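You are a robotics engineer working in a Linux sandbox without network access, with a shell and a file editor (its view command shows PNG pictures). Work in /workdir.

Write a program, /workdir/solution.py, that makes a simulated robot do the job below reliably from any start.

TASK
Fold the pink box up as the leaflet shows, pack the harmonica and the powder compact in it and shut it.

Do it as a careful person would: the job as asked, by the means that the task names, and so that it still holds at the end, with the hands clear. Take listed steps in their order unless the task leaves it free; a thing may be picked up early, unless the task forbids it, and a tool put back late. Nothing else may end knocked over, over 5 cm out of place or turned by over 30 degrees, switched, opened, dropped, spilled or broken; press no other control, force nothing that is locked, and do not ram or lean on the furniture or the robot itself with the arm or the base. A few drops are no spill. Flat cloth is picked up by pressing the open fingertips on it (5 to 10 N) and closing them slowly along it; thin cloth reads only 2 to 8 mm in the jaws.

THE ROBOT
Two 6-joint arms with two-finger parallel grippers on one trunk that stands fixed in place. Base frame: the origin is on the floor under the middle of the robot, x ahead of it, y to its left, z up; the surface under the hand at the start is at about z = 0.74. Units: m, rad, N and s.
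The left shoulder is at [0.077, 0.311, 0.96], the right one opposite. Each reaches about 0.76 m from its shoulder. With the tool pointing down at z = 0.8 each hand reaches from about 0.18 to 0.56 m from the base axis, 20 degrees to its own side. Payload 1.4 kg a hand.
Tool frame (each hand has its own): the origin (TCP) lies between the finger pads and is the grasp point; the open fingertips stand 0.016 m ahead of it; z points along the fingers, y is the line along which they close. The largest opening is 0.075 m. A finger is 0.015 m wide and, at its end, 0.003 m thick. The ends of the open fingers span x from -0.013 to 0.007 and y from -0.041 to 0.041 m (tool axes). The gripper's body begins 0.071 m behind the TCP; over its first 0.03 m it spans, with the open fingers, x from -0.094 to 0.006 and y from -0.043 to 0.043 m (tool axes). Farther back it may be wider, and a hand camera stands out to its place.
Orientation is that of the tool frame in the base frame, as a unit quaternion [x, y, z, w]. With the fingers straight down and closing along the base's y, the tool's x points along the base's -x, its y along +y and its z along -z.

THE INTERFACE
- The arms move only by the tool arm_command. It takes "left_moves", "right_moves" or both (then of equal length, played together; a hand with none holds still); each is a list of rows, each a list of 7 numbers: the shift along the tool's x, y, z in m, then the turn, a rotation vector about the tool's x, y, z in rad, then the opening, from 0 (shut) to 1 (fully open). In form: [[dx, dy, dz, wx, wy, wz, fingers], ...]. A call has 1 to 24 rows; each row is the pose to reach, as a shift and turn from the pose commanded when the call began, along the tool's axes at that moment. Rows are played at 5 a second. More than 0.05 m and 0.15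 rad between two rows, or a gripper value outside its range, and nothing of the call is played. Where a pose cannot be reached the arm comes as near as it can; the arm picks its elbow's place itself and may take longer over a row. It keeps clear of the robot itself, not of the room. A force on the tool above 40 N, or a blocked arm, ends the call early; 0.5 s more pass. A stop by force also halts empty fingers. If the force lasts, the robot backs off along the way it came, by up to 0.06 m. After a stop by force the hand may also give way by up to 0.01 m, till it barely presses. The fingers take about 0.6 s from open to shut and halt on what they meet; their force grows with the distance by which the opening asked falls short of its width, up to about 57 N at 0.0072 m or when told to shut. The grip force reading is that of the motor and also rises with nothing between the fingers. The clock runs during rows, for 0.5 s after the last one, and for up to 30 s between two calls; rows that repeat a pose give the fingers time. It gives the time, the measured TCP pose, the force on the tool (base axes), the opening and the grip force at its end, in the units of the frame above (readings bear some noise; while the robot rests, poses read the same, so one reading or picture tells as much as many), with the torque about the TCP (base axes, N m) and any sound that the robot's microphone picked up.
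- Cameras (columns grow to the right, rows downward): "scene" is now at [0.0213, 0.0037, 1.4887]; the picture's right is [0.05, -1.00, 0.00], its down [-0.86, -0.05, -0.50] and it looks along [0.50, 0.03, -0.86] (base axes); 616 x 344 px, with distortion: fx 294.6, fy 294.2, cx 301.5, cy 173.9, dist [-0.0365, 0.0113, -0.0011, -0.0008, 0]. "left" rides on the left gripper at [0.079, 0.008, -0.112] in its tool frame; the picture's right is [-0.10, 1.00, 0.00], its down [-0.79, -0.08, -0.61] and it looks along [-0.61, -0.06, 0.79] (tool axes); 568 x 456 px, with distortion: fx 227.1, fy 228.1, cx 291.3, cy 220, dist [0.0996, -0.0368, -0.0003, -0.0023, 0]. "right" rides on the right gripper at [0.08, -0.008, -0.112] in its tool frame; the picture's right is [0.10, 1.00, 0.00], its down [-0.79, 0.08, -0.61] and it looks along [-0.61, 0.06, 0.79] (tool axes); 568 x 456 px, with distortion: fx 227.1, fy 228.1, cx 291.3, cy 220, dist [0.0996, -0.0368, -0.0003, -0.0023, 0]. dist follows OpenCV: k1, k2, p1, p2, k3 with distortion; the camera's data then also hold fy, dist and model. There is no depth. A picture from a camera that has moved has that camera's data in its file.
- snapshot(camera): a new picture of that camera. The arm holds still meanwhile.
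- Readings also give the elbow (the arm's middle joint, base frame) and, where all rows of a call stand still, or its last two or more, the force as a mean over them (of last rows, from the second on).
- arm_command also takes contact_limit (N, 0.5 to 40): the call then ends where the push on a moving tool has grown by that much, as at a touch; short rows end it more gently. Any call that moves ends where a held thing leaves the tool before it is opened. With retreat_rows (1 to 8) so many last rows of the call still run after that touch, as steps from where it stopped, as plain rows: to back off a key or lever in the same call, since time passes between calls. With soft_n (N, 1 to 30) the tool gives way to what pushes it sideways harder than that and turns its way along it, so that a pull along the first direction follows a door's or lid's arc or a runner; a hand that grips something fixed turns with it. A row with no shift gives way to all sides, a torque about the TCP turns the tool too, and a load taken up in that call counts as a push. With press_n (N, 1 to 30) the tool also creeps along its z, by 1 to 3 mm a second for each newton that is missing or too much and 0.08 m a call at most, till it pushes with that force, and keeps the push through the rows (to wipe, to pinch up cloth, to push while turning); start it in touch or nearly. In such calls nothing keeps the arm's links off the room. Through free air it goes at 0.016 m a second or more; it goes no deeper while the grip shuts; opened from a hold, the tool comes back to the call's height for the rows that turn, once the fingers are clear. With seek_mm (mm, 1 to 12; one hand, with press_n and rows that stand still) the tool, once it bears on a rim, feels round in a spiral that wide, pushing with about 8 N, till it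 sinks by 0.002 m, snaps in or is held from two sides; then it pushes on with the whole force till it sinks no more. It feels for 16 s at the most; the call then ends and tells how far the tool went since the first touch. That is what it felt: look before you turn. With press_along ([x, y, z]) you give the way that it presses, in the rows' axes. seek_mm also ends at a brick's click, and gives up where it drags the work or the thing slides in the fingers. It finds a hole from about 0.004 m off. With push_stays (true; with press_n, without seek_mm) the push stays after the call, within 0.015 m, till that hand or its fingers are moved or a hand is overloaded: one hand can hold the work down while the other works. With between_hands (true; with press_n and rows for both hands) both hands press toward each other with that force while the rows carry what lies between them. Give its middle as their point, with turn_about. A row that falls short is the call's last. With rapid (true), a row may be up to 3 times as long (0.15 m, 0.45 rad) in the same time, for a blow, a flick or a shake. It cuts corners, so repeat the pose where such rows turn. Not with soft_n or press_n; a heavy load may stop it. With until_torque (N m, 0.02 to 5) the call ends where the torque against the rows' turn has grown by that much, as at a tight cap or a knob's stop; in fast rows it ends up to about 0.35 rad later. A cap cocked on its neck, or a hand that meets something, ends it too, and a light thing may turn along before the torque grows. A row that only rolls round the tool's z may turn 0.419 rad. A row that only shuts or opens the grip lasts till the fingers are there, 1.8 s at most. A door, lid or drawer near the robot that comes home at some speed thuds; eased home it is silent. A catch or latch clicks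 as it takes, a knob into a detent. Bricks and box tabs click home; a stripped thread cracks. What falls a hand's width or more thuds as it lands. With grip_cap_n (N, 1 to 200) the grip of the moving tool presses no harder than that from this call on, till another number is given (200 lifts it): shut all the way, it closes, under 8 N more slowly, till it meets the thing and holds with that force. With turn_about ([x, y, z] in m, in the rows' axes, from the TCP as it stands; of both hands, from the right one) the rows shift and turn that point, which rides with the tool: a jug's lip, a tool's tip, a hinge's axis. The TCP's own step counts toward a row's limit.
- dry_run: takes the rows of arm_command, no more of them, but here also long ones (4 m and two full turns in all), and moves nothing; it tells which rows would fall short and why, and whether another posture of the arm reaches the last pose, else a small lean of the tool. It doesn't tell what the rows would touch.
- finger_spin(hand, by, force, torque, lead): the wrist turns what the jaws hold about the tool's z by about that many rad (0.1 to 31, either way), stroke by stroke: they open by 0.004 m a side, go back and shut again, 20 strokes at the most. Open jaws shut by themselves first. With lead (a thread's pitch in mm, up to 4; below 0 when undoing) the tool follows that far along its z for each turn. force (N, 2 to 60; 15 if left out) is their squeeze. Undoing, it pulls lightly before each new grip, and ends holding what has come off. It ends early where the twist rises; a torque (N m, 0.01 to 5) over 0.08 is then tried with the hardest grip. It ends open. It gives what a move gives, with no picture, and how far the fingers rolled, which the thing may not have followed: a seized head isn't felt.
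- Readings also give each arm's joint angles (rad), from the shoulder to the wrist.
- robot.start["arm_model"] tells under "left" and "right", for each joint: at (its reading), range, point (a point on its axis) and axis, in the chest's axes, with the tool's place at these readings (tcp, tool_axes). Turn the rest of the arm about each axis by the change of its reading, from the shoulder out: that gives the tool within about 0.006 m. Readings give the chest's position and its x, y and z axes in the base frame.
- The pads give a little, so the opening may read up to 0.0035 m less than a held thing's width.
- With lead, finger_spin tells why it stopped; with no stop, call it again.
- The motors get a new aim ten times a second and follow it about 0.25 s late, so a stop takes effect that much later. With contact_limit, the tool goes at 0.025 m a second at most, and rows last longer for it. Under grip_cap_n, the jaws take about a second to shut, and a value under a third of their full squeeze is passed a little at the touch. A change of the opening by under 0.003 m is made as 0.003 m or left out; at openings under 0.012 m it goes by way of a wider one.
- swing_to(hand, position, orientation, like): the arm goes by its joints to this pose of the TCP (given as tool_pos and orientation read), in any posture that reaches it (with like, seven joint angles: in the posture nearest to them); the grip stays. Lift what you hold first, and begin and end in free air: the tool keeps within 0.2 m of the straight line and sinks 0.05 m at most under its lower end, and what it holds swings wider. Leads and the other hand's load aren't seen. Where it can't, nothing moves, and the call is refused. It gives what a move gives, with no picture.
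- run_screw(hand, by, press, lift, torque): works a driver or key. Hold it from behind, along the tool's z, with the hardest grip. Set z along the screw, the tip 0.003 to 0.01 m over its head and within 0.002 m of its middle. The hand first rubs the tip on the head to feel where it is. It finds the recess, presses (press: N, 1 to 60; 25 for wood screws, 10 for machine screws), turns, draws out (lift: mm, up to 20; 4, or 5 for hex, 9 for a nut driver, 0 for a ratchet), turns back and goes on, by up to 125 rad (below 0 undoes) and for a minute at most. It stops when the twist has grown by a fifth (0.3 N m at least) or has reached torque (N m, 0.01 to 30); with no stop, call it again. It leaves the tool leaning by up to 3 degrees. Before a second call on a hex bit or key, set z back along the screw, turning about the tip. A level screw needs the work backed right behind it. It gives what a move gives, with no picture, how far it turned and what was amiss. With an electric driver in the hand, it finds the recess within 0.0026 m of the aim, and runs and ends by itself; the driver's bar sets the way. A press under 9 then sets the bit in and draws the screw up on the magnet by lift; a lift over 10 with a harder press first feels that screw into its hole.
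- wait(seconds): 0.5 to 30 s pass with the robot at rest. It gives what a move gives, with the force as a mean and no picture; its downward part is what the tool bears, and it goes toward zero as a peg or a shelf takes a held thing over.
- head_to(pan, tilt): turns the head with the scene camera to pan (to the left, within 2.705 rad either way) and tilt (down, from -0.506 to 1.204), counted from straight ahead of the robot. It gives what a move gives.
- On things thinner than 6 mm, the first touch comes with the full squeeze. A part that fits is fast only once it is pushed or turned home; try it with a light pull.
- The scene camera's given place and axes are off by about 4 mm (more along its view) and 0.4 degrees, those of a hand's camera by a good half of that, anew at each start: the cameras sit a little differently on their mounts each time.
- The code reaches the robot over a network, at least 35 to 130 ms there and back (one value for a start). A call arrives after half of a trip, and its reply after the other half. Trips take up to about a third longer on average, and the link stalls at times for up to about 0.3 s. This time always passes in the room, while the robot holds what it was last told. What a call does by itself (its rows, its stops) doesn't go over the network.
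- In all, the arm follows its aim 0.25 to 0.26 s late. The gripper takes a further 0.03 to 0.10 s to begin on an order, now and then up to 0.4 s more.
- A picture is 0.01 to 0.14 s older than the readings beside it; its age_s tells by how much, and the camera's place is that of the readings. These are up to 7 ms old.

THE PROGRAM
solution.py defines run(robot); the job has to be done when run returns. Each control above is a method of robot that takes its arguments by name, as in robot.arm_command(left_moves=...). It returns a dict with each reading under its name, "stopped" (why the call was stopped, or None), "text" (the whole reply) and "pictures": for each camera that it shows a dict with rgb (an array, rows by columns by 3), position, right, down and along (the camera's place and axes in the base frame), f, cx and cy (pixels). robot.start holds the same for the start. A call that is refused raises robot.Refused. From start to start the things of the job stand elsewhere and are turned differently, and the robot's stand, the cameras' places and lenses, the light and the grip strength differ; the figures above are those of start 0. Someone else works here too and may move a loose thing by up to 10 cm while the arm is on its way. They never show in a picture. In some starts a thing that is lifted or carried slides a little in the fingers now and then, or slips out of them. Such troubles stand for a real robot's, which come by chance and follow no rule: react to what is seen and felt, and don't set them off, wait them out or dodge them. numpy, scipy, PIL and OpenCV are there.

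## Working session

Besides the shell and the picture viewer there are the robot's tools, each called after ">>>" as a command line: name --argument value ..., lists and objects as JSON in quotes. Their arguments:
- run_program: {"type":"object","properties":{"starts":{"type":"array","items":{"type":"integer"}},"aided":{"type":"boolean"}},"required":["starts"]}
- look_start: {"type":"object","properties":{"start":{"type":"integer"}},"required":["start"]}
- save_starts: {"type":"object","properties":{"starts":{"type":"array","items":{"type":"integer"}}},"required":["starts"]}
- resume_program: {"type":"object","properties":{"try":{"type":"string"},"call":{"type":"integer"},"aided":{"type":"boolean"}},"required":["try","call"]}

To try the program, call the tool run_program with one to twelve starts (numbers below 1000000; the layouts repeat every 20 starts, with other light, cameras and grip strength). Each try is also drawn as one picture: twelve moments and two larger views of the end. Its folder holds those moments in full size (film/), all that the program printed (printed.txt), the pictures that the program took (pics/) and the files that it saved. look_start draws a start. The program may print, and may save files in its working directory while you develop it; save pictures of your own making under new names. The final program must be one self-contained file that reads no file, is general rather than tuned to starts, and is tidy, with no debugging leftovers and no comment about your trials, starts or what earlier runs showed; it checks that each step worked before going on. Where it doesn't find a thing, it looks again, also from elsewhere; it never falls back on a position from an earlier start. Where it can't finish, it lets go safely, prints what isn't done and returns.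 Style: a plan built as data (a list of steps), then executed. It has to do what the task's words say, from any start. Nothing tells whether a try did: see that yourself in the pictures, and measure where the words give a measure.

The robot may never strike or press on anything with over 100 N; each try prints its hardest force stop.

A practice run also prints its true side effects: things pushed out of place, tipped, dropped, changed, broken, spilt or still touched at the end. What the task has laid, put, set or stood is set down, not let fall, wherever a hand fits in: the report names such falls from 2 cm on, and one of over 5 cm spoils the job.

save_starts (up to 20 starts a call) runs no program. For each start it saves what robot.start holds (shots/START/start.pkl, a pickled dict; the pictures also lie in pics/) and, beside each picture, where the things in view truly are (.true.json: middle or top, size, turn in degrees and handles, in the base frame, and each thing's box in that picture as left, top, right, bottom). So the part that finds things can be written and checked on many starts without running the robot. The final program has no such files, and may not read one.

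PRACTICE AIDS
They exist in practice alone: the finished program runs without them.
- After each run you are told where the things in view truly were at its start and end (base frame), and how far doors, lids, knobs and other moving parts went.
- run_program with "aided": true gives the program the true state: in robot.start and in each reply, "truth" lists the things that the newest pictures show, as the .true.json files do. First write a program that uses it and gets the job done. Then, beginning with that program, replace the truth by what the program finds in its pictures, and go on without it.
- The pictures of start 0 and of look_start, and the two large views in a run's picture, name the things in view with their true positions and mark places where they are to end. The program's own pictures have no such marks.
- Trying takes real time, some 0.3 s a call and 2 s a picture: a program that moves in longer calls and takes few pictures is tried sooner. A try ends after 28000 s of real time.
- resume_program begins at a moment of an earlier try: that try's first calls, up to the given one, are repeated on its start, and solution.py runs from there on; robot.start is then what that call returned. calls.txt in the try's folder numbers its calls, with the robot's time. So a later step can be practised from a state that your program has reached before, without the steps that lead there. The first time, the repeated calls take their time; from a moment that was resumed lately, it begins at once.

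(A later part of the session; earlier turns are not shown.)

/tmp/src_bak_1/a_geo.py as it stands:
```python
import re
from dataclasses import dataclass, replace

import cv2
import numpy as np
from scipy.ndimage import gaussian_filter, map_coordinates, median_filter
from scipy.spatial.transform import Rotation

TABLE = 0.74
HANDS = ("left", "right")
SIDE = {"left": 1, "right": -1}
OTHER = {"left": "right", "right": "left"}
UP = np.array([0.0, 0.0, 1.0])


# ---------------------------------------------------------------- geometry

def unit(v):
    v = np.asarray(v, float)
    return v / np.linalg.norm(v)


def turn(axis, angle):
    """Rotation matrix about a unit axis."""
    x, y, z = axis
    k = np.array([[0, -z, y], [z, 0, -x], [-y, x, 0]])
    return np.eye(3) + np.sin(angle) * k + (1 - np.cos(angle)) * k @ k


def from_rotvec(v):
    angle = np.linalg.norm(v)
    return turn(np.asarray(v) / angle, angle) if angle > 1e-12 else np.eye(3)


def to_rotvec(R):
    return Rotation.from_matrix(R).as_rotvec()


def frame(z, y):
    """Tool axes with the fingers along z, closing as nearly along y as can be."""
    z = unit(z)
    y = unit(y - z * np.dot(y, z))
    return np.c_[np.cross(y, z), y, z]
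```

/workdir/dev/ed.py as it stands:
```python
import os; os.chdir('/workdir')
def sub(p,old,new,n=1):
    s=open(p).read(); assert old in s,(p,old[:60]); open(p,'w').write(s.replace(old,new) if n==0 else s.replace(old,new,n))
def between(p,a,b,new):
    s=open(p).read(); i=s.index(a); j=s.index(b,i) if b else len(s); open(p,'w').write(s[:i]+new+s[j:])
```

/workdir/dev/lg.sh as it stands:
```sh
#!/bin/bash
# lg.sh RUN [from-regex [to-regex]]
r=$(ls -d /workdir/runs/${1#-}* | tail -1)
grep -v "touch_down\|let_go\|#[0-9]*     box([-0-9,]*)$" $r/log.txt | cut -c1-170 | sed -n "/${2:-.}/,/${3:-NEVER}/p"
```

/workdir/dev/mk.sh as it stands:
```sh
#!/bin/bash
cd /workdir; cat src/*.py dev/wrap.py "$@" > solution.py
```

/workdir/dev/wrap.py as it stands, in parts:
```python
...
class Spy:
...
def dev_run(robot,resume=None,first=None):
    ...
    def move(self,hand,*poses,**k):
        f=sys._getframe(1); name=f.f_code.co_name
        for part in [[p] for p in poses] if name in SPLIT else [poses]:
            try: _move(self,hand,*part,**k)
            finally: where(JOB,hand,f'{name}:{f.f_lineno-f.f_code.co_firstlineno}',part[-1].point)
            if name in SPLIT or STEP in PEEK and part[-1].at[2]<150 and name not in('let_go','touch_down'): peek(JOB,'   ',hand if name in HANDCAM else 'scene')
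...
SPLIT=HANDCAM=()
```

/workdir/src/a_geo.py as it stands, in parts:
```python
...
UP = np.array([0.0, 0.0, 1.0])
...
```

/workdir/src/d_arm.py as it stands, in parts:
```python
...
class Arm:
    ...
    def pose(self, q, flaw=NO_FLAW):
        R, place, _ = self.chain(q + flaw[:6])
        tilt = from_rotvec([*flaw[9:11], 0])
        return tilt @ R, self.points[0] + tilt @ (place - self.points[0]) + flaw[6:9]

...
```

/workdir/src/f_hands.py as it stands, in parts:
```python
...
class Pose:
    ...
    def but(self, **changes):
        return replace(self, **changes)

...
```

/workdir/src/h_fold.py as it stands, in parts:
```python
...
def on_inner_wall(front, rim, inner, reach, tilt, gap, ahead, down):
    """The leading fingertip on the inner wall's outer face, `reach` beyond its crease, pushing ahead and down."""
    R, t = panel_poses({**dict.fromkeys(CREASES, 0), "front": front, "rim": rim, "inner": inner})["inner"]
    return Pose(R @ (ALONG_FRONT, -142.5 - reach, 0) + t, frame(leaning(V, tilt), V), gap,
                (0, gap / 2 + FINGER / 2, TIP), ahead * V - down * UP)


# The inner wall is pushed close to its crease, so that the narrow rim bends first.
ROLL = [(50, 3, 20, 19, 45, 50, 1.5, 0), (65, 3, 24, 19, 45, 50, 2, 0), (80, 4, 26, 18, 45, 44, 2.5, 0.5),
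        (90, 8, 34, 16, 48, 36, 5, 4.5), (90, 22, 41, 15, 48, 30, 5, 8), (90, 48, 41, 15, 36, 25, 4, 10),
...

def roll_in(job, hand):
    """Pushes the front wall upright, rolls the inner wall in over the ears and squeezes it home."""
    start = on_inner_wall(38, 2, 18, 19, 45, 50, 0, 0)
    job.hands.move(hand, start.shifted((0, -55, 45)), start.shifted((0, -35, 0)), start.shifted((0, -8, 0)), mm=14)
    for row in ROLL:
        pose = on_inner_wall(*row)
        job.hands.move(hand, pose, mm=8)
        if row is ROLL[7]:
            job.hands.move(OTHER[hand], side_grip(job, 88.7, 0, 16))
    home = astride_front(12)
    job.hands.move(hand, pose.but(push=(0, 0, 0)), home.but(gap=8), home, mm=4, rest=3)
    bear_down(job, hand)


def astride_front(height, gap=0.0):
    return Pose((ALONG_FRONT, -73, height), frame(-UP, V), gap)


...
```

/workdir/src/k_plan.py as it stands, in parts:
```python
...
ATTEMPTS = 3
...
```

```bash
cd /workdir; dev/lg.sh 083_start24 'roll_in:10' | cut -c1-140 | head -32;  echo; dev/lg.sh 083_start25 'roll_in:8' | cut -c1-140 | head -16; for s in 22 24 26 30 32 36; do python3 dev/ang.py 083_start$s 13 2>/dev/null | tail -1; done; cat dev/ang.py
```

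```text
#268 roll_in:10 r at [-35 -70  21] off [3 3 9] o [ 0 -1  0] F [2 3 2] gap 8.3 g50
#269 bear_down:6 r at [-35 -70  17] off [ 3  3 13] o [ 0 -1  0] F [ 0  3 25] gap 8.3 g51
#270 bear_down:7 r at [-36 -71   6] off [2 2 2] o [1 0 0] F [-1  0  1] gap 36.4 g0
#271 bear_down:8 r at [-38 -74  83] off [ 0 -1 -2] o [0 0 0] F [ 1  0 -3] gap 43.6 g0
== 14 press the tabs home @271 t=463.3
#272 seat_tabs:4 l at [82 32 37] off [-1  2 -5] o [1 0 0] F [-1 -1 15] gap 2.2 g57
#274 r(59, 151) box(352,53,14) err[ 1.7 -5.7  0.2] inner=75/92 rim=30/88 front=52/90 fe+=87/87
#275 seat_tabs:7 r at [-38 -89  29] off [  0 -16   9] o [-3  0 -1] F [ 0 -2  8] gap 23.0 g53
PRINT Trouble while trying to press the tabs home: the inner wall does not lie against the front wall
#282 s(210, 315) box(352,53,14) err[ 0.6 -3.4 -0.1]
#284 hold_side:4 l at [82 31 81] off [-1  1 -1] o [0 0 0] F [1 0 1] gap 69.8 g0
#285 l(42, 74) box(352,53,14) err[-0.1 -1.3 -1.5] s+=85/88 fe+=84/87 front=14/90 inner=75/92 fe-=75/86 rim=29/88
#286 hold_side:6 l at [83 30 41] off [ 0  0 -1] o [0 0 0] F [ 0 -1  2] gap 69.8 g0
#287 hold_side:7 l at [82 31 40] off [-1  1 -2] o [0 0 0] F [-1  0  2] gap 2.2 g57
#288 hold_side:10 l at [77 32 38] off [-4  2 -4] o [1 0 0] F [ 0 -1 14] gap 2.2 g57
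#289 seat_tabs:4 l at [80 33 38] off [-3  3 -4] o [1 1 0] F [-2  1 16] gap 2.2 g57
#291 r(62, 115) box(349,55,13) err[-0.4 -2.  -1.6] s+=88/88 fe-=75/86 inner=75/92 front=14/90 rim=29/88
#292 seat_tabs:7 r at [-41 -73  18] off [-3  0 -2] o [0 0 0] F [-2 -2  3] gap 2.2 g57
PRINT Trouble while trying to press the tabs home: the inner wall does not lie against the front wall
PRINT GAVE UP 14
#299 final box(349,55,13)

#242 roll_in:8 l at [80 29 38] off [-2 -1 -4] o [1 0 0] F [-4  0 16] gap 2.1 g52
#243 roll_in:6 r at [-39 -51  37] off [-1  0  2] o [0 0 0] F [-4 -6  7] gap 25.3 g2
#244 roll_in:6 r at [-39 -46  23] off [-1  1  2] o [0 0 0] F [-4 -4  7] gap 30.1 g2
#245 roll_in:6 r at [-38 -44  14] off [0 0 4] o [0 0 0] F [-1 -4  6] gap 31.0 g3
#246 roll_in:10 r at [-38 -74  15] off [ 0 -1  3] o [ 0  0 -1] F [4 2 2] gap 8.9 g24
#247 bear_down:6 r at [-38 -75  13] off [ 0 -2  9] o [-1  0  0] F [ 0  1 24] gap 8.9 g24
  #248 STOP stopped in row 2 (right hand): the force on the tool passed its limit at 40 N (the readings are from after the stop); the comman
  #249 swing_to right [ 1.  1. -1.]
#249 bear_down:7 r at [-34 -74   5] off [0 0 0] o [0 0 0] F [-1  0  1] gap 12.7 g1
PRINT Trouble while trying to roll the inner wall in: the right arm was stopped: stopped in row 2 (right hand): the force on the tool passed
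#256 s(249, 295) box(358,43,15) err[ 3.3 -3.1 -0.5]
#258 hold_side:4 l at [83 30 82] off [-1  0  0] o [0 0 0] F [0 1 2] gap 70.1 g0
#259 l(76, 84) box(358,43,15) err[  5.  -10.9  -0.1] s+=89/90 fe+=90/86 rim=70/88 inner=107/92 front=90/90 s-=89/90 fe-=90/86
#260 hold_side:6 l at [82 29 41] off [-2 -1 -1] o [0 0 0] F [2 0 2] gap 70.1 g0
#261 hold_side:7 l at [82 29 41] off [-1 -1 -1] o [0 0 0] F [1 1 2] gap 1.9 g51
#262 hold_side:10 l at [80 33 38] off [-1  3 -4] o [1 1 0] F [ 2 -2 14] gap 1.9 g52
083_start22 231 
083_start24 274 s+=89.1 s-=86.9 fe+=86.6 fe-=86.1 front=51.7 rim=29.7 inner=75.1
083_start26 272 
083_start30 227 s+=89.2 s-=88.7 fe+=89.6 fe-=89.6 front=89.6 rim=78.8 inner=100.4
083_start32 233 fe-=89.6
083_start36 233 
"""ang.py runprefix step [nth] [names]: true angles at the nth look of a step"""
import sys,glob,pickle,re
sys.path.insert(0,'/workdir/dev')
TRUE={'s+':'right side','s-':'left side','fe+':'right front ear','fe-':'left front ear','be+':'right back ear','be-':'left back ear','front':'front wall','rim':'wall top','inner':'inner wall','back':'back wall','lid':'lid','flap':'lid flap','w+':'right lid wing','w-':'left lid wing'}
step=sys.argv[2]; nth=int(sys.argv[3]) if len(sys.argv)>3 else 0; names=sys.argv[4:] or 's+ s- fe+ fe- front rim inner'.split()
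for d in sorted(glob.glob(f'/workdir/runs/{sys.argv[1]}*')):
    m=re.search(rf'== {step} .*@(\d+)',open(d+'/log.txt').read())
    if not m: continue
    L=[l for l in pickle.load(open(d+'/looks.pkl','rb')) if l['n']>int(m[1])]
    if len(L)<=nth: continue
    T={t['name']:t for t in L[nth]['truth']}
    print(d.split('/')[-1],L[nth]['n'],' '.join(f"{k}={T['pink box '+TRUE[k]]['now']}" for k in names if 'pink box '+TRUE[k] in T))
```

```bash
cd /workdir; dev/lg.sh 083_start24 '== 12' 'roll_in:10' | cut -c1-120 | grep -v "hold_side:[467]"; echo; dev/lg.sh 083_start20 '== 13' 'roll_in:10' | cut -c1-120; grep -ho "wall top turns[^;]*\|inner wall turns[^;]*" runs/083_start24/*.txt | head
```

```text
== 12 fold the front wall up @234 t=398.5
#243 l(53, 133) box(354,52,15) err[ 1.3 -7.8 -1.5]
#246 hold_side:10 l at [79 34 38] off [-3  4 -4] o [1 1 0] F [ 3 -2 14] gap 2.2 g57
#248 raise_front:13 r at [ -37 -210   52] off [1 0 0] o [0 0 0] F [ 1 -1  1] gap 40.0 g0
#249 r(102, 189) box(352,53,14) err[ 0.4 -6.6 -0. ] s+=90/88 inner=29/23
#252 raise_front:16 r at [ -39 -169   46] off [-1  2 -1] o [1 0 0] F [ 2 -1 -3] gap 2.2 g57
#253 raise_front:17 r at [-39 -93 108] off [ -1 -10  -2] o [-2  0  0] F [-4 -4 -2] gap 2.2 g57
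#254 raise_front:19 r at [ -39 -167  112] off [-1  0 -1] o [0 0 0] F [ 0  1 -2] gap 36.4 g0
== 13 roll the inner wall in @254 t=439.2
#255 roll_in:3 r at [ -39 -148   56] off [-1  0 -2] o [0 0 0] F [ 2 -1 -1] gap 50.0 g0
#256 roll_in:6 r at [ -38 -124   71] off [0 1 1] o [0 0 0] F [ 2 -3 -1] gap 50.0 g0
#257 roll_in:6 r at [ -38 -103   81] off [0 2 1] o [1 0 0] F [ 3 -3 -1] gap 50.0 g0
#258 roll_in:6 r at [-38 -81  85] off [0 2 1] o [0 0 0] F [ 4 -2 -2] gap 43.9 g0
#259 roll_in:6 r at [-38 -59  82] off [0 7 2] o [ 1 -1  1] F [-2 -1  5] gap 36.4 g1
#260 roll_in:6 r at [-38 -55  75] off [0 7 0] o [ 1 -1  1] F [-3 -2  8] gap 31.0 g3
#261 roll_in:6 r at [-38 -51  67] off [0 5 0] o [1 0 0] F [ 1 -1  6] gap 23.0 g2
#262 roll_in:6 r at [-38 -50  55] off [ 0  5 -2] o [0 0 0] F [-4 -3  8] gap 23.0 g2
#263 roll_in:6 r at [-38 -47  46] off [ 0  7 -2] o [2 0 0] F [-4 -4  6] gap 23.0 g2
#264 roll_in:8 l at [82 32 37] off [ 0  2 -5] o [1 0 0] F [-1 -1 16] gap 2.2 g57
#265 roll_in:6 r at [-38 -43  39] off [0 7 4] o [2 0 0] F [-5 -4  6] gap 26.6 g2
#266 roll_in:6 r at [-37 -39  33] off [ 1  8 11] o [2 0 0] F [-4 -4  8] gap 29.9 g2
#267 roll_in:6 r at [-36 -37  22] off [ 2  8 12] o [2 0 0] F [-1 -2  8] gap 31.3 g4
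#268 roll_in:10 r at [-35 -70  21] off [3 3 9] o [ 0 -1  0] F [2 3 2] gap 8.3 g50

== 13 roll the inner wall in @205 t=364.1
#206 roll_in:3 r at [ -40 -148   55] off [-2 -1 -3] o [0 1 0] F [ 4 -3 -1] gap 50.1 g0
#207 roll_in:6 r at [ -39 -124   70] off [-1  1  0] o [0 0 0] F [ 3 -3 -1] gap 50.0 g0
#208 roll_in:6 r at [ -39 -103   78] off [-1  2 -2] o [0 1 0] F [ 4 -3 -2] gap 50.0 g0
#209 roll_in:6 r at [-39 -81  82] off [-1  2 -2] o [0 0 0] F [ 3 -2 -2] gap 43.8 g0
#210 roll_in:6 r at [-39 -69  76] off [-1 -4 -4] o [-1  0  0] F [ 1 -7  6] gap 35.7 g0
#211 roll_in:6 r at [-39 -66  71] off [-1 -4 -4] o [-1  0  0] F [-2 -7  9] gap 29.8 g1
#212 roll_in:6 r at [-39 -60  62] off [-1 -3 -5] o [-2  0  0] F [ 4 -4  7] gap 24.9 g3
  #213 STOP stopped in row 2 (right hand): the held thing left the tool; the commanded pose is now the measured one
  #214 swing_to right [ 0. -1.  0.]
#216 roll_in:6 r at [-40 -58  57] off [-2 -3 -1] o [-1  1  0] F [ 0 -4  8] gap 21.7 g4
#217 roll_in:6 r at [-39 -56  49] off [-1 -2  2] o [0 0 0] F [-3 -5  7] gap 21.4 g3
#218 roll_in:8 l at [82 28 38] off [ 0 -2 -4] o [ 1 -1  0] F [-4 -3 11] gap 2.0 g57
#219 roll_in:6 r at [-39 -53  40] off [-1 -2  5] o [0 0 0] F [-6 -6  9] gap 25.1 g4
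#220 roll_in:6 r at [-39 -48  28] off [-1 -1  6] o [0 0 0] F [-4 -5  6] gap 30.0 g3
#221 roll_in:6 r at [-39 -46  17] off [-1 -2  7] o [-1  0  0] F [-1 -3  7] gap 30.9 g3
#222 roll_in:10 r at [-38 -75  19] off [ 0 -2  7] o [0 0 0] F [ 3 -1  2] gap 8.4 g50
```

```bash
cd /workdir; cat > dev/x1.py <<'E'
LAST=13; ATTEMPTS=1; HANDCAM=SPLIT=('roll_in',)
def bear_down(job,hand): pass
def withdraw(job): pass
def run(robot): dev_run(robot,('083_start24',254))
E
dev/mk.sh dev/x1.py
```

```text
(no output)
```

>>> resume_program --try "083_start24" --call 254 --aided true

```text
start 24: the program ran to its end; ended at 463 s after 37 calls; force stops 2, the hardest at 40 N; side effects: parcel box front is still touched; parcel box inner is still touched; parcel box right side is still touched; picture: runs/085_start24/film.png
truly, at the start (base frame, m): pink box middle [0.399, 0.114, 0.741], turned 19.0 degrees; harmonica middle [0.577, 0.249, 0.749], turned 132.0 degrees; pink box inside top [0.398, 0.116, 0.743], turned 19.0 degrees; powder compact middle [0.606, -0.133, 0.748], turned -73.0 degrees; cedar block middle [0.295, -0.385, 0.779], turned -73.0 degrees; brush middle [0.37, -0.385, 0.784], turned -88.0 degrees; folded grey shorts middle [0.336, -0.382, 0.763], turned -89.0 degrees; folded black shorts middle [0.323, -0.392, 0.747], turned -91.0 degrees; pink box back wall middle [0.364, 0.214, 0.741], turned to -0.0 degrees (shut 90.0, open 0.0); pink box left back ear middle [0.26, 0.174, 0.741], turned to 0.0 degrees (shut 90.0, open 0.0); pink box lid middle [0.331, 0.31, 0.741], turned to 0.0 degrees (shut 90.0, open 0.0); pink box left lid wing middle [0.236, 0.28, 0.741], turned to 0.0 degrees (shut 90.0, open 0.0); pink box right back ear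 middle [0.47, 0.247, 0.741], turned to 0.0 degrees (shut 90.0, open 0.0); pink box left side middle [0.294, 0.077, 0.741], turned to -0.0 degrees (shut 90.0, open 0.0); pink box right lid wing middle [0.423, 0.346, 0.741], turned to 0.0 degrees (shut 90.0, open 0.0); pink box lid flap middle [0.299, 0.401, 0.741], turned to 0.0 degrees (shut 90.0, open 0.0)
truly, at the end (base frame, m): pink box middle [0.351, 0.053, 0.741], turned 14.0 degrees; pink box inside top [0.351, 0.055, 0.743], turned 14.0 degrees; powder compact middle [0.606, -0.133, 0.748], turned -73.0 degrees; pink box left front ear middle [0.317, -0.03, 0.772], turned to 90.0 degrees (shut 90.0, open 0.0); pink box front wall middle [0.369, -0.021, 0.771], turned to 90.5 degrees (shut 90.0, open 0.0); pink box inner wall middle [0.368, -0.015, 0.775], turned to 121.8 degrees (shut 90.0, open 0.0); pink box right side middle [0.431, 0.073, 0.771], turned to 89.4 degrees (shut 90.0, open 0.0); pink box wall top middle [0.368, -0.018, 0.802], turned to 57.7 degrees (shut 90.0, open 0.0); pink box right back ear middle [0.385, 0.137, 0.771], turned to 90.6 degrees (shut 90.0, open 0.0); pink box left side middle [0.271, 0.034, 0.771], turned to 87.6 degrees (shut 90.0, open 0.0); pink box back wall middle [0.326, 0.157, 0.742], turned to 0.1 degrees (shut 90.0, open 0.0); pink box left back ear middle [0.282, 0.112, 0.772], turned to 90.2 degrees (shut 90.0, open 0.0); pink box right lid wing middle [0.398, 0.282, 0.742], turned to 0.2 degrees (shut 90.0, open 0.0); pink box lid middle [0.302, 0.255, 0.742], turned to -0.1 degrees (shut 90.0, open 0.0); pink box left lid wing middle [0.205, 0.235, 0.742], turned to 0.2 degrees (shut 90.0, open 0.0); pink box lid flap middle [0.279, 0.348, 0.742], turned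 to 0.1 degrees (shut 90.0, open 0.0)
truly, parts that move: pink box back wall turns from 90 (shut) to 0 (open) degrees: -0 at the start, -0.8 to 0.7 on the way, 0.1 at the end; pink box left back ear turns from 90 (shut) to 0 (open) degrees: 0 at the start, -34.2 to 172.1 on the way, 90.2 at the end; pink box lid turns from 90 (shut) to 0 (open) degrees: 0 at the start, -0.5 to 1.2 on the way, -0.1 at the end; pink box left lid wing turns from 90 (shut) to 0 (open) degrees: 0 at the start, 0 to 0.3 on the way, 0.2 at the end; pink box right back ear turns from 90 (shut) to 0 (open) degrees: 0 at the start, -25.4 to 172.1 on the way, 90.6 at the end; pink box left side turns from 90 (shut) to 0 (open) degrees: -0 at the start, -0 to 150.9 on the way, 87.6 at the end; pink box right lid wing turns from 90 (shut) to 0 (open) degrees: 0 at the start, 0 to 0.2 on the way, 0.2 at the end; pink box lid flap turns from 90 (shut) to 0 (open) degrees: 0 at the start, 0 to 0.2 on the way, 0.1 at the end
#290 reached the end 290
```

```bash
cd /workdir; dev/lg.sh - | cut -c1-120
```

```text
== 13 roll the inner wall in @254 t=439.2
#255 roll_in:3 r at [ -38 -194  102] off [0 0 0] o [0 0 0] F [-7  3  1] gap 50.0 g0
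#256     box(351,53,14) inner=26 front=27
#257 roll_in:3 r at [ -39 -175   57] off [-1  0  0] o [0 0 0] F [ 1 -1  2] gap 50.0 g0
#259 roll_in:3 r at [ -39 -148   57] off [-1 -1 -1] o [0 0 0] F [ 4 -2 -3] gap 50.0 g0
#261 roll_in:6 r at [ -38 -125   72] off [0 1 2] o [0 0 0] F [ 4 -3 -2] gap 50.0 g0
#262     box(351,53,14) inner=33 rim=3 front=43 fe+=87
#263 roll_in:6 r at [ -38 -103   81] off [0 2 1] o [1 0 0] F [ 6 -4 -2] gap 50.0 g0
#264     box(351,53,14) inner=35 front=59
#265 roll_in:6 r at [-38 -80  86] off [0 2 2] o [ 0 -1  0] F [ 2 -3  0] gap 43.9 g0
#266     box(351,53,14) rim=5 inner=37 front=74 fe+=89
#267 roll_in:6 r at [-39 -59  82] off [-1  7  1] o [1 0 1] F [-2 -2  5] gap 36.4 g1
#268     box(351,53,14) fe-=89 inner=42 front=88
#269 roll_in:6 r at [-38 -55  75] off [0 6 0] o [ 1 -1  1] F [ 1 -2  7] gap 30.6 g2
#270     box(351,53,14) rim=11 inner=55 front=90
#271 roll_in:6 r at [-38 -52  67] off [0 4 0] o [ 1 -1  0] F [-1 -2  6] gap 25.2 g2
#272     box(351,53,14) rim=23 inner=74
#273 roll_in:6 r at [-38 -50  58] off [0 5 0] o [1 0 0] F [-2 -4  9] gap 22.7 g2
#274     box(351,53,14) rim=25 inner=100
#275 roll_in:6 r at [-38 -47  44] off [ 0  7 -3] o [ 1 -1  0] F [-4 -4  5] gap 22.7 g2
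#276     box(351,53,14) rim=22 inner=124
#277 roll_in:8 l at [82 32 37] off [ 0  2 -5] o [1 0 0] F [-2  0 15] gap 2.2 g57
#279 roll_in:6 r at [-38 -43  38] off [0 8 3] o [2 0 0] F [-5 -4  6] gap 25.9 g2
#280     box(351,53,14) inner=126 rim=20
#281 roll_in:6 r at [-38 -39  28] off [0 8 6] o [2 0 0] F [-7 -6  8] gap 29.5 g3
#282     box(351,53,14) rim=23
#283 roll_in:6 r at [-37 -38  19] off [1 7 8] o [1 0 0] F [-2 -3  8] gap 30.6 g4
#284     box(351,53,14) rim=27
#285 roll_in:10 r at [-36 -40  18] off [2 5 8] o [1 0 0] F [0 0 5] gap 30.2 g2
#287 roll_in:10 r at [-35 -68  18] off [3 5 6] o [ 1 -1  0] F [1 2 1] gap 9.4 g12
#288     box(351,53,14) inner=122 rim=56
#289 roll_in:10 r at [-35 -69  18] off [3 4 6] o [ 1 -1  0] F [4 3 1] gap 8.3 g55
#290     box(351,53,14) s-=88
== end @290 t=462.4
PRINT reached the end 290
#291 final box(351,53,14)
```

```bash
cd /workdir; cat > /tmp/e.py <<'E'
exec(open('/workdir/dev/ed.py').read())
H='src/h_fold.py'
between(H,"ROLL = [","def roll_in",'''ROLL = [(50, 3, 26, 14, 45, 50, 1.5, 0), (65, 3, 29, 13, 45, 50, 2, 0), (80, 4, 32, 12, 45, 44, 2.5, 0.5),
        (90, 8, 40, 12, 48, 36, 7, 4.5), (90, 22, 45, 13, 48, 30, 7, 8), (90, 48, 45, 14, 36, 25, 4.5, 10),
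        (90, 72, 45, 16, 24, 23, 4, 10), (90, 90, 47, 20, 10, 23, 4, 8), (90, 90, 56, 32, 2, 26, 3, 5),
        (90, 90, 62, 45, 0, 30, 3, 4), (90, 90, 65, 56, 0, 32, 3, 3)]


''')
sub(H,"on_inner_wall(38, 2, 18, 19, 45, 50, 0, 0)","on_inner_wall(34, 2, 22, 14, 45, 50, 0, 0)")
E
python3 /tmp/e.py; cat > dev/x1.py <<'E'
LAST=13; ATTEMPTS=1; HANDCAM=SPLIT=('roll_in','bear_down')
def bear_down(job,hand):
    H=job.hands; here=H.pose(hand).at[2]
    H.move(hand,astride_front(here),rest=1,grip_cap_n=6)
    H.move(hand,astride_front(here-4).but(push=-8*UP),mm=2,rest=1)
    H.move(hand,astride_front(here-8).but(push=-10*UP),mm=2,rest=1)
    H.move(hand,astride_front(here-8,13),rest=2)
    H.move(hand,astride_front(here-8,30),rest=2,grip_cap_n=200)
def withdraw(job): pass
def run(robot): dev_run(robot,('083_start24',254))
E
dev/mk.sh dev/x1.py; cat > dev/pk.sh <<'E'
#!/bin/bash
# one line per move with the peek that follows
/workdir/dev/lg.sh "$@" | sed -E 's/ o \[[^]]*\]//; s/box\([-0-9,]*\)//; s/ +/ /g' | awk '/^#[0-9]+ [a-z+-]+=/{sub(/^#[0-9]+/,""); printf " ->%s",$0; next} {printf "\n%s",$0} END{print ""}' | cut -c1-150
E
chmod +x dev/pk.sh
```

```text
(no output)
```

>>> resume_program --try "083_start24" --call 254 --aided true

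```text
start 24: the program ran to its end; ended at 473 s after 47 calls; force stops 0; side effects: parcel box inner is still touched; parcel box right side is still touched; picture: runs/086_start24/film.png
truly, at the start (base frame, m): pink box middle [0.399, 0.114, 0.741], turned 19.0 degrees; harmonica middle [0.577, 0.249, 0.749], turned 132.0 degrees; pink box inside top [0.398, 0.116, 0.743], turned 19.0 degrees; powder compact middle [0.606, -0.133, 0.748], turned -73.0 degrees; cedar block middle [0.295, -0.385, 0.779], turned -73.0 degrees; brush middle [0.37, -0.385, 0.784], turned -88.0 degrees; folded grey shorts middle [0.336, -0.382, 0.763], turned -89.0 degrees; folded black shorts middle [0.323, -0.392, 0.747], turned -91.0 degrees; pink box back wall middle [0.364, 0.214, 0.741], turned to -0.0 degrees (shut 90.0, open 0.0); pink box left back ear middle [0.26, 0.174, 0.741], turned to 0.0 degrees (shut 90.0, open 0.0); pink box lid middle [0.331, 0.31, 0.741], turned to 0.0 degrees (shut 90.0, open 0.0); pink box left lid wing middle [0.236, 0.28, 0.741], turned to 0.0 degrees (shut 90.0, open 0.0); pink box right back ear middle [0.47, 0.247, 0.741], turned to 0.0 degrees (shut 90.0, open 0.0); pink box left side middle [0.294, 0.077, 0.741], turned to -0.0 degrees (shut 90.0, open 0.0); pink box right lid wing middle [0.423, 0.346, 0.741], turned to 0.0 degrees (shut 90.0, open 0.0); pink box lid flap middle [0.299, 0.401, 0.741], turned to 0.0 degrees (shut 90.0, open 0.0)
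truly, at the end (base frame, m): pink box middle [0.351, 0.053, 0.742], turned 14.0 degrees; pink box inside top [0.351, 0.055, 0.743], turned 14.0 degrees; powder compact middle [0.606, -0.133, 0.748], turned -73.0 degrees; pink box left front ear middle [0.317, -0.031, 0.772], turned to 89.6 degrees (shut 90.0, open 0.0); pink box front wall middle [0.37, -0.021, 0.771], turned to 89.3 degrees (shut 90.0, open 0.0); pink box right side middle [0.431, 0.073, 0.771], turned to 89.2 degrees (shut 90.0, open 0.0); pink box inner wall middle [0.367, -0.011, 0.774], turned to 102.1 degrees (shut 90.0, open 0.0); pink box right back ear middle [0.385, 0.137, 0.771], turned to 90.6 degrees (shut 90.0, open 0.0); pink box wall top middle [0.369, -0.019, 0.802], turned to 68.4 degrees (shut 90.0, open 0.0); pink box left side middle [0.271, 0.034, 0.771], turned to 88.8 degrees (shut 90.0, open 0.0); pink box back wall middle [0.326, 0.156, 0.742], turned to 0.1 degrees (shut 90.0, open 0.0); pink box left back ear middle [0.283, 0.112, 0.772], turned to 90.1 degrees (shut 90.0, open 0.0); pink box right lid wing middle [0.398, 0.282, 0.742], turned to 0.2 degrees (shut 90.0, open 0.0); pink box lid middle [0.302, 0.255, 0.742], turned to -0.1 degrees (shut 90.0, open 0.0); pink box left lid wing middle [0.204, 0.234, 0.742], turned to 0.2 degrees (shut 90.0, open 0.0); pink box lid flap middle [0.279, 0.348, 0.742], turned to 0.1 degrees (shut 90.0, open 0.0)
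truly, parts that move: pink box back wall turns from 90 (shut) to 0 (open) degrees: -0 at the start, -0 to 0.1 on the way, 0.1 at the end; pink box left back ear turns from 90 (shut) to 0 (open) degrees: 0 at the start, 0 to 90.2 on the way, 90.1 at the end; pink box lid turns from 90 (shut) to 0 (open) degrees: 0 at the start, -0.1 to 0 on the way, -0.1 at the end; pink box left lid wing turns from 90 (shut) to 0 (open) degrees: 0 at the start, 0 to 0.2 on the way, 0.2 at the end; pink box right back ear turns from 90 (shut) to 0 (open) degrees: 0 at the start, 0 to 90.6 on the way, 90.6 at the end; pink box left side turns from 90 (shut) to 0 (open) degrees: -0 at the start, -0 to 89.4 on the way, 88.8 at the end; pink box right lid wing turns from 90 (shut) to 0 (open) degrees: 0 at the start, 0 to 0.2 on the way, 0.2 at the end; pink box lid flap turns from 90 (shut) to 0 (open) degrees: 0 at the start, 0 to 0.1 on the way, 0.1 at the end
#300 reached the end 300
```

```bash
cd /workdir; dev/pk.sh - 'roll_in:6'
```

```text
#261 roll_in:6 r at [ -38 -122 67] off [0 0 2] F [ 4 -2 -1] gap 50.0 g0 -> inner=31 rim=3 front=45 fe+=87
#263 roll_in:6 r at [ -37 -103 76] off [1 1 1] F [ 3 -3 -1] gap 50.0 g0 -> inner=33 front=59
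#265 roll_in:6 r at [-38 -82 80] off [0 2 2] F [ 6 -3 -3] gap 43.9 g0 -> rim=5 inner=36 fe-=88 front=75 fe+=89
#267 roll_in:6 r at [-38 -60 78] off [0 7 1] F [-2 -3 5] gap 36.0 g0 -> rim=7 fe-=90 inner=40 front=90
#269 roll_in:6 r at [-38 -58 73] off [0 4 0] F [ 2 -6 8] gap 30.2 g2 -> rim=13 inner=53
#271 roll_in:6 r at [-38 -56 69] off [0 1 3] F [-2 -4 8] gap 24.8 g1 -> rim=30 inner=59
#273 roll_in:6 r at [-38 -50 60] off [0 5 3] F [-3 -4 10] gap 22.3 g2 -> rim=57 fe-=93 fe+=91
#275 roll_in:6 r at [-38 -47 50] off [0 8 3] F [-3 -3 9] gap 22.3 g3 -> rim=78 s-=88
#277 roll_in:8 l at [82 32 37] off [ 0 2 -5] F [-2 1 16] gap 2.2 g57
#279 roll_in:6 r at [-37 -43 38] off [1 7 3] F [-6 -6 5] gap 25.9 g2 -> fe-=90 rim=90 inner=56
#281 roll_in:6 r at [-37 -40 25] off [1 7 4] F [-3 -3 6] gap 29.2 g1 -> inner=61
#283 roll_in:6 r at [-36 -37 16] off [2 8 6] F [-1 -2 5] gap 32.4 g2 -> rim=92
#285 roll_in:10 r at [-36 -40 15] off [2 5 5] F [-2 -2 2] gap 32.0 g0 -> inner=62
#287 roll_in:10 r at [-35 -69 17] off [3 4 5] F [4 3 1] gap 8.6 g23 -> inner=109 rim=71
#289 roll_in:10 r at [-35 -69 16] off [3 4 4] F [4 3 2] gap 8.6 g22
#291 bear_down:2 r at [-35 -70 17] off [3 3 0] F [ 2 3 -2] gap 8.6 g22
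#293 bear_down:3 r at [-35 -69 15] off [3 4 2] F [ 0 2 10] gap 8.6 g21
#295 bear_down:4 r at [-35 -69 15] off [3 4 6] F [ 0 2 15] gap 8.6 g22
#297 bear_down:5 r at [-37 -70 9] off [1 3 1] F [-2 0 2] gap 13.0 g1
#299 bear_down:6 r at [-37 -70 9] off [1 3 0] F [-2 1 1] gap 29.9 g1 -> inner=102 rim=68
== end @300 t=472.6
PRINT reached the end 300
#301 final 
```

```bash
cd /workdir; wc -l src/*.py; cat src/a_geo.py src/b_box.py
```

```text
   47 src/a_geo.py
   78 src/b_box.py
  181 src/c_view.py
   59 src/d_arm.py
  131 src/e_belief.py
  219 src/f_hands.py
  107 src/g_job.py
  375 src/h_fold.py
  115 src/i_lid.py
  314 src/j_things.py
  101 src/k_plan.py
 1727 total
import re
from contextlib import suppress
from dataclasses import dataclass, replace
from functools import cached_property

import cv2
import numpy as np
from scipy.ndimage import gaussian_filter, grey_dilation, map_coordinates, median_filter
from scipy.optimize import lsq_linear
from scipy.spatial.transform import Rotation

TABLE = 0.74
HANDS = ("left", "right")
SIDE = {"left": 1, "right": -1}
OTHER = {"left": "right", "right": "left"}
UP = np.array([0.0, 0.0, 1.0])


# ---------------------------------------------------------------- geometry

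def unit(v):
    v = np.asarray(v, float)
    return v / np.linalg.norm(v)


def turn(axis, angle):
    """Rotation matrix about a unit axis."""
    x, y, z = axis
    k = np.array([[0, -z, y], [z, 0, -x], [-y, x, 0]])
    return np.eye(3) + np.sin(angle) * k + (1 - np.cos(angle)) * k @ k


def from_rotvec(v):
    angle = np.linalg.norm(v)
    return turn(np.asarray(v) / angle, angle) if angle > 1e-12 else np.eye(3)


def to_rotvec(R):
    return Rotation.from_matrix(R).as_rotvec()


def frame(z, y):
    """Tool axes with the fingers along z, closing as nearly along y as can be."""
    z = unit(z)
    y = unit(y - z * np.dot(y, z))
    return np.c_[np.cross(y, z), y, z]


# ---------------------------------------------------------------- the box
# Box axes, in mm: u across the box, v from the front wall to the lid, w up.

CARD = 3.0


def mirrored(half):
    return half + [(-u, v) for u, v in reversed(half)]


def rect(u0, u1, v0, v1):
    return [(u0, v0), (u1, v0), (u1, v1), (u0, v1)]


def build_panels():
    """name -> (parent, a point on the crease, direction away from it, convex pieces)."""
    panels = {
        "base": (None, (0, 0), (0, 0), [rect(-81.5, 81.5, -76.5, 76.8)]),
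        "front": ("base", (0, -76.5), (0, -1), [rect(-82.7, 82.7, -135.5, -76.5)]),
        "rim": ("front", (0, -135.5), (0, -1), [rect(-79, 79, -142.5, -135.5)]),
        "inner": ("rim", (0, -142.5), (0, -1), [mirrored([(76, -200), (79, -142.5)]),
                                                rect(28, 61, -203, -199), rect(-61, -28, -203, -199)]),
        "back": ("base", (0, 76.8), (0, 1), [rect(-81, 81, 76.8, 136.5)]),
        "lid": ("back", (0, 136.5), (0, 1), [rect(-77, 77, 136.5, 279)]),
        "flap": ("lid", (0, 279), (0, 1), [mirrored([(72.5, 279), (60.5, 330)])]),
    }
    for s, tag in ((1, "+"), (-1, "-")):
        def flip(points):
            return [[(s * u, v) for u, v in points]]
        panels["side" + tag] = ("base", (s * 81.5, 0), (s, 0), flip(rect(81.5, 140.4, -72.8, 75)))
        panels["front ear" + tag] = ("side" + tag, (s * 110, -72.8), (0, -1), flip(
            [(84.3, -72.8), (138.5, -72.8), (138.5, -112), (128, -132.8), (84.3, -132.8)]))
        panels["back ear" + tag] = ("side" + tag, (s * 110, 75), (0, 1), flip(
            [(84.3, 75), (138.5, 75), (138.5, 113.5), (128, 134.3), (84.3, 134.3)]))
        panels["wing" + tag] = ("lid", (s * 77, 210), (s, 0), flip(
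            [(77, 143.5), (87, 145.3), (96, 151), (104, 159.5), (112, 170), (128, 200.5), (128, 253), (77, 272.5)]))
    return panels


PANELS = build_panels()
CREASES = [name for name in PANELS if name != "base"]
# Dark gaps in the flat card, each with the creases that must lie flat for it to show.
GAPS = [gap for s, tag in ((1, "+"), (-1, "-")) for gap in (
    (rect(s * 26, s * 62.5, -71.7, -66.8), ()),
    (rect(s * 82.5, s * 84.5, -132.8, -73), ("side" + tag, "front")),
    (rect(s * 81, s * 84.3, 75, 134.3), ("side" + tag, "back")))]


def panel_poses(angles):
    """name -> (R, t) that take a point of the flat blank to the folded box, in box axes."""
    poses = {"base": (np.eye(3), np.zeros(3))}
    for name in CREASES:
        parent, (u, v), (du, dv), _ = PANELS[name]
        hinge = np.array([u, v, CARD / 2])
        fold = turn((dv, -du, 0), np.radians(angles[name]))
        R, t = poses[parent]
        poses[name] = (R @ fold, t + R @ (hinge - fold @ hinge))
    return poses


def edge_samples(step=5.0):
    """Points along all panel edges with their tangents, panel numbers and gap numbers."""
    rows = []
    outlines = [(k, -1, piece, (0, CARD)) for k, name in enumerate(PANELS) for piece in PANELS[name][3]]
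    outlines += [(0, g, gap, (CARD,)) for g, (gap, _) in enumerate(GAPS)]
    for panel, gap, points, levels in outlines:
        points = np.array(points, float)
        for a, b in zip(points, np.roll(points, -1, 0)):
            n = int(np.linalg.norm(b - a) / step + 0.2)
            rows += [(*(a + (b - a) * (i + 0.5) / n), w, *unit(b - a), 0, panel, gap)
                     for i in range(n) for w in levels]
    rows = np.array(rows)
    return rows[:, :3], rows[:, 3:6], rows[:, 6].astype(int), rows[:, 7].astype(int)


EDGE_POINT, EDGE_TANGENT, EDGE_PANEL, EDGE_GAP = edge_samples()
```

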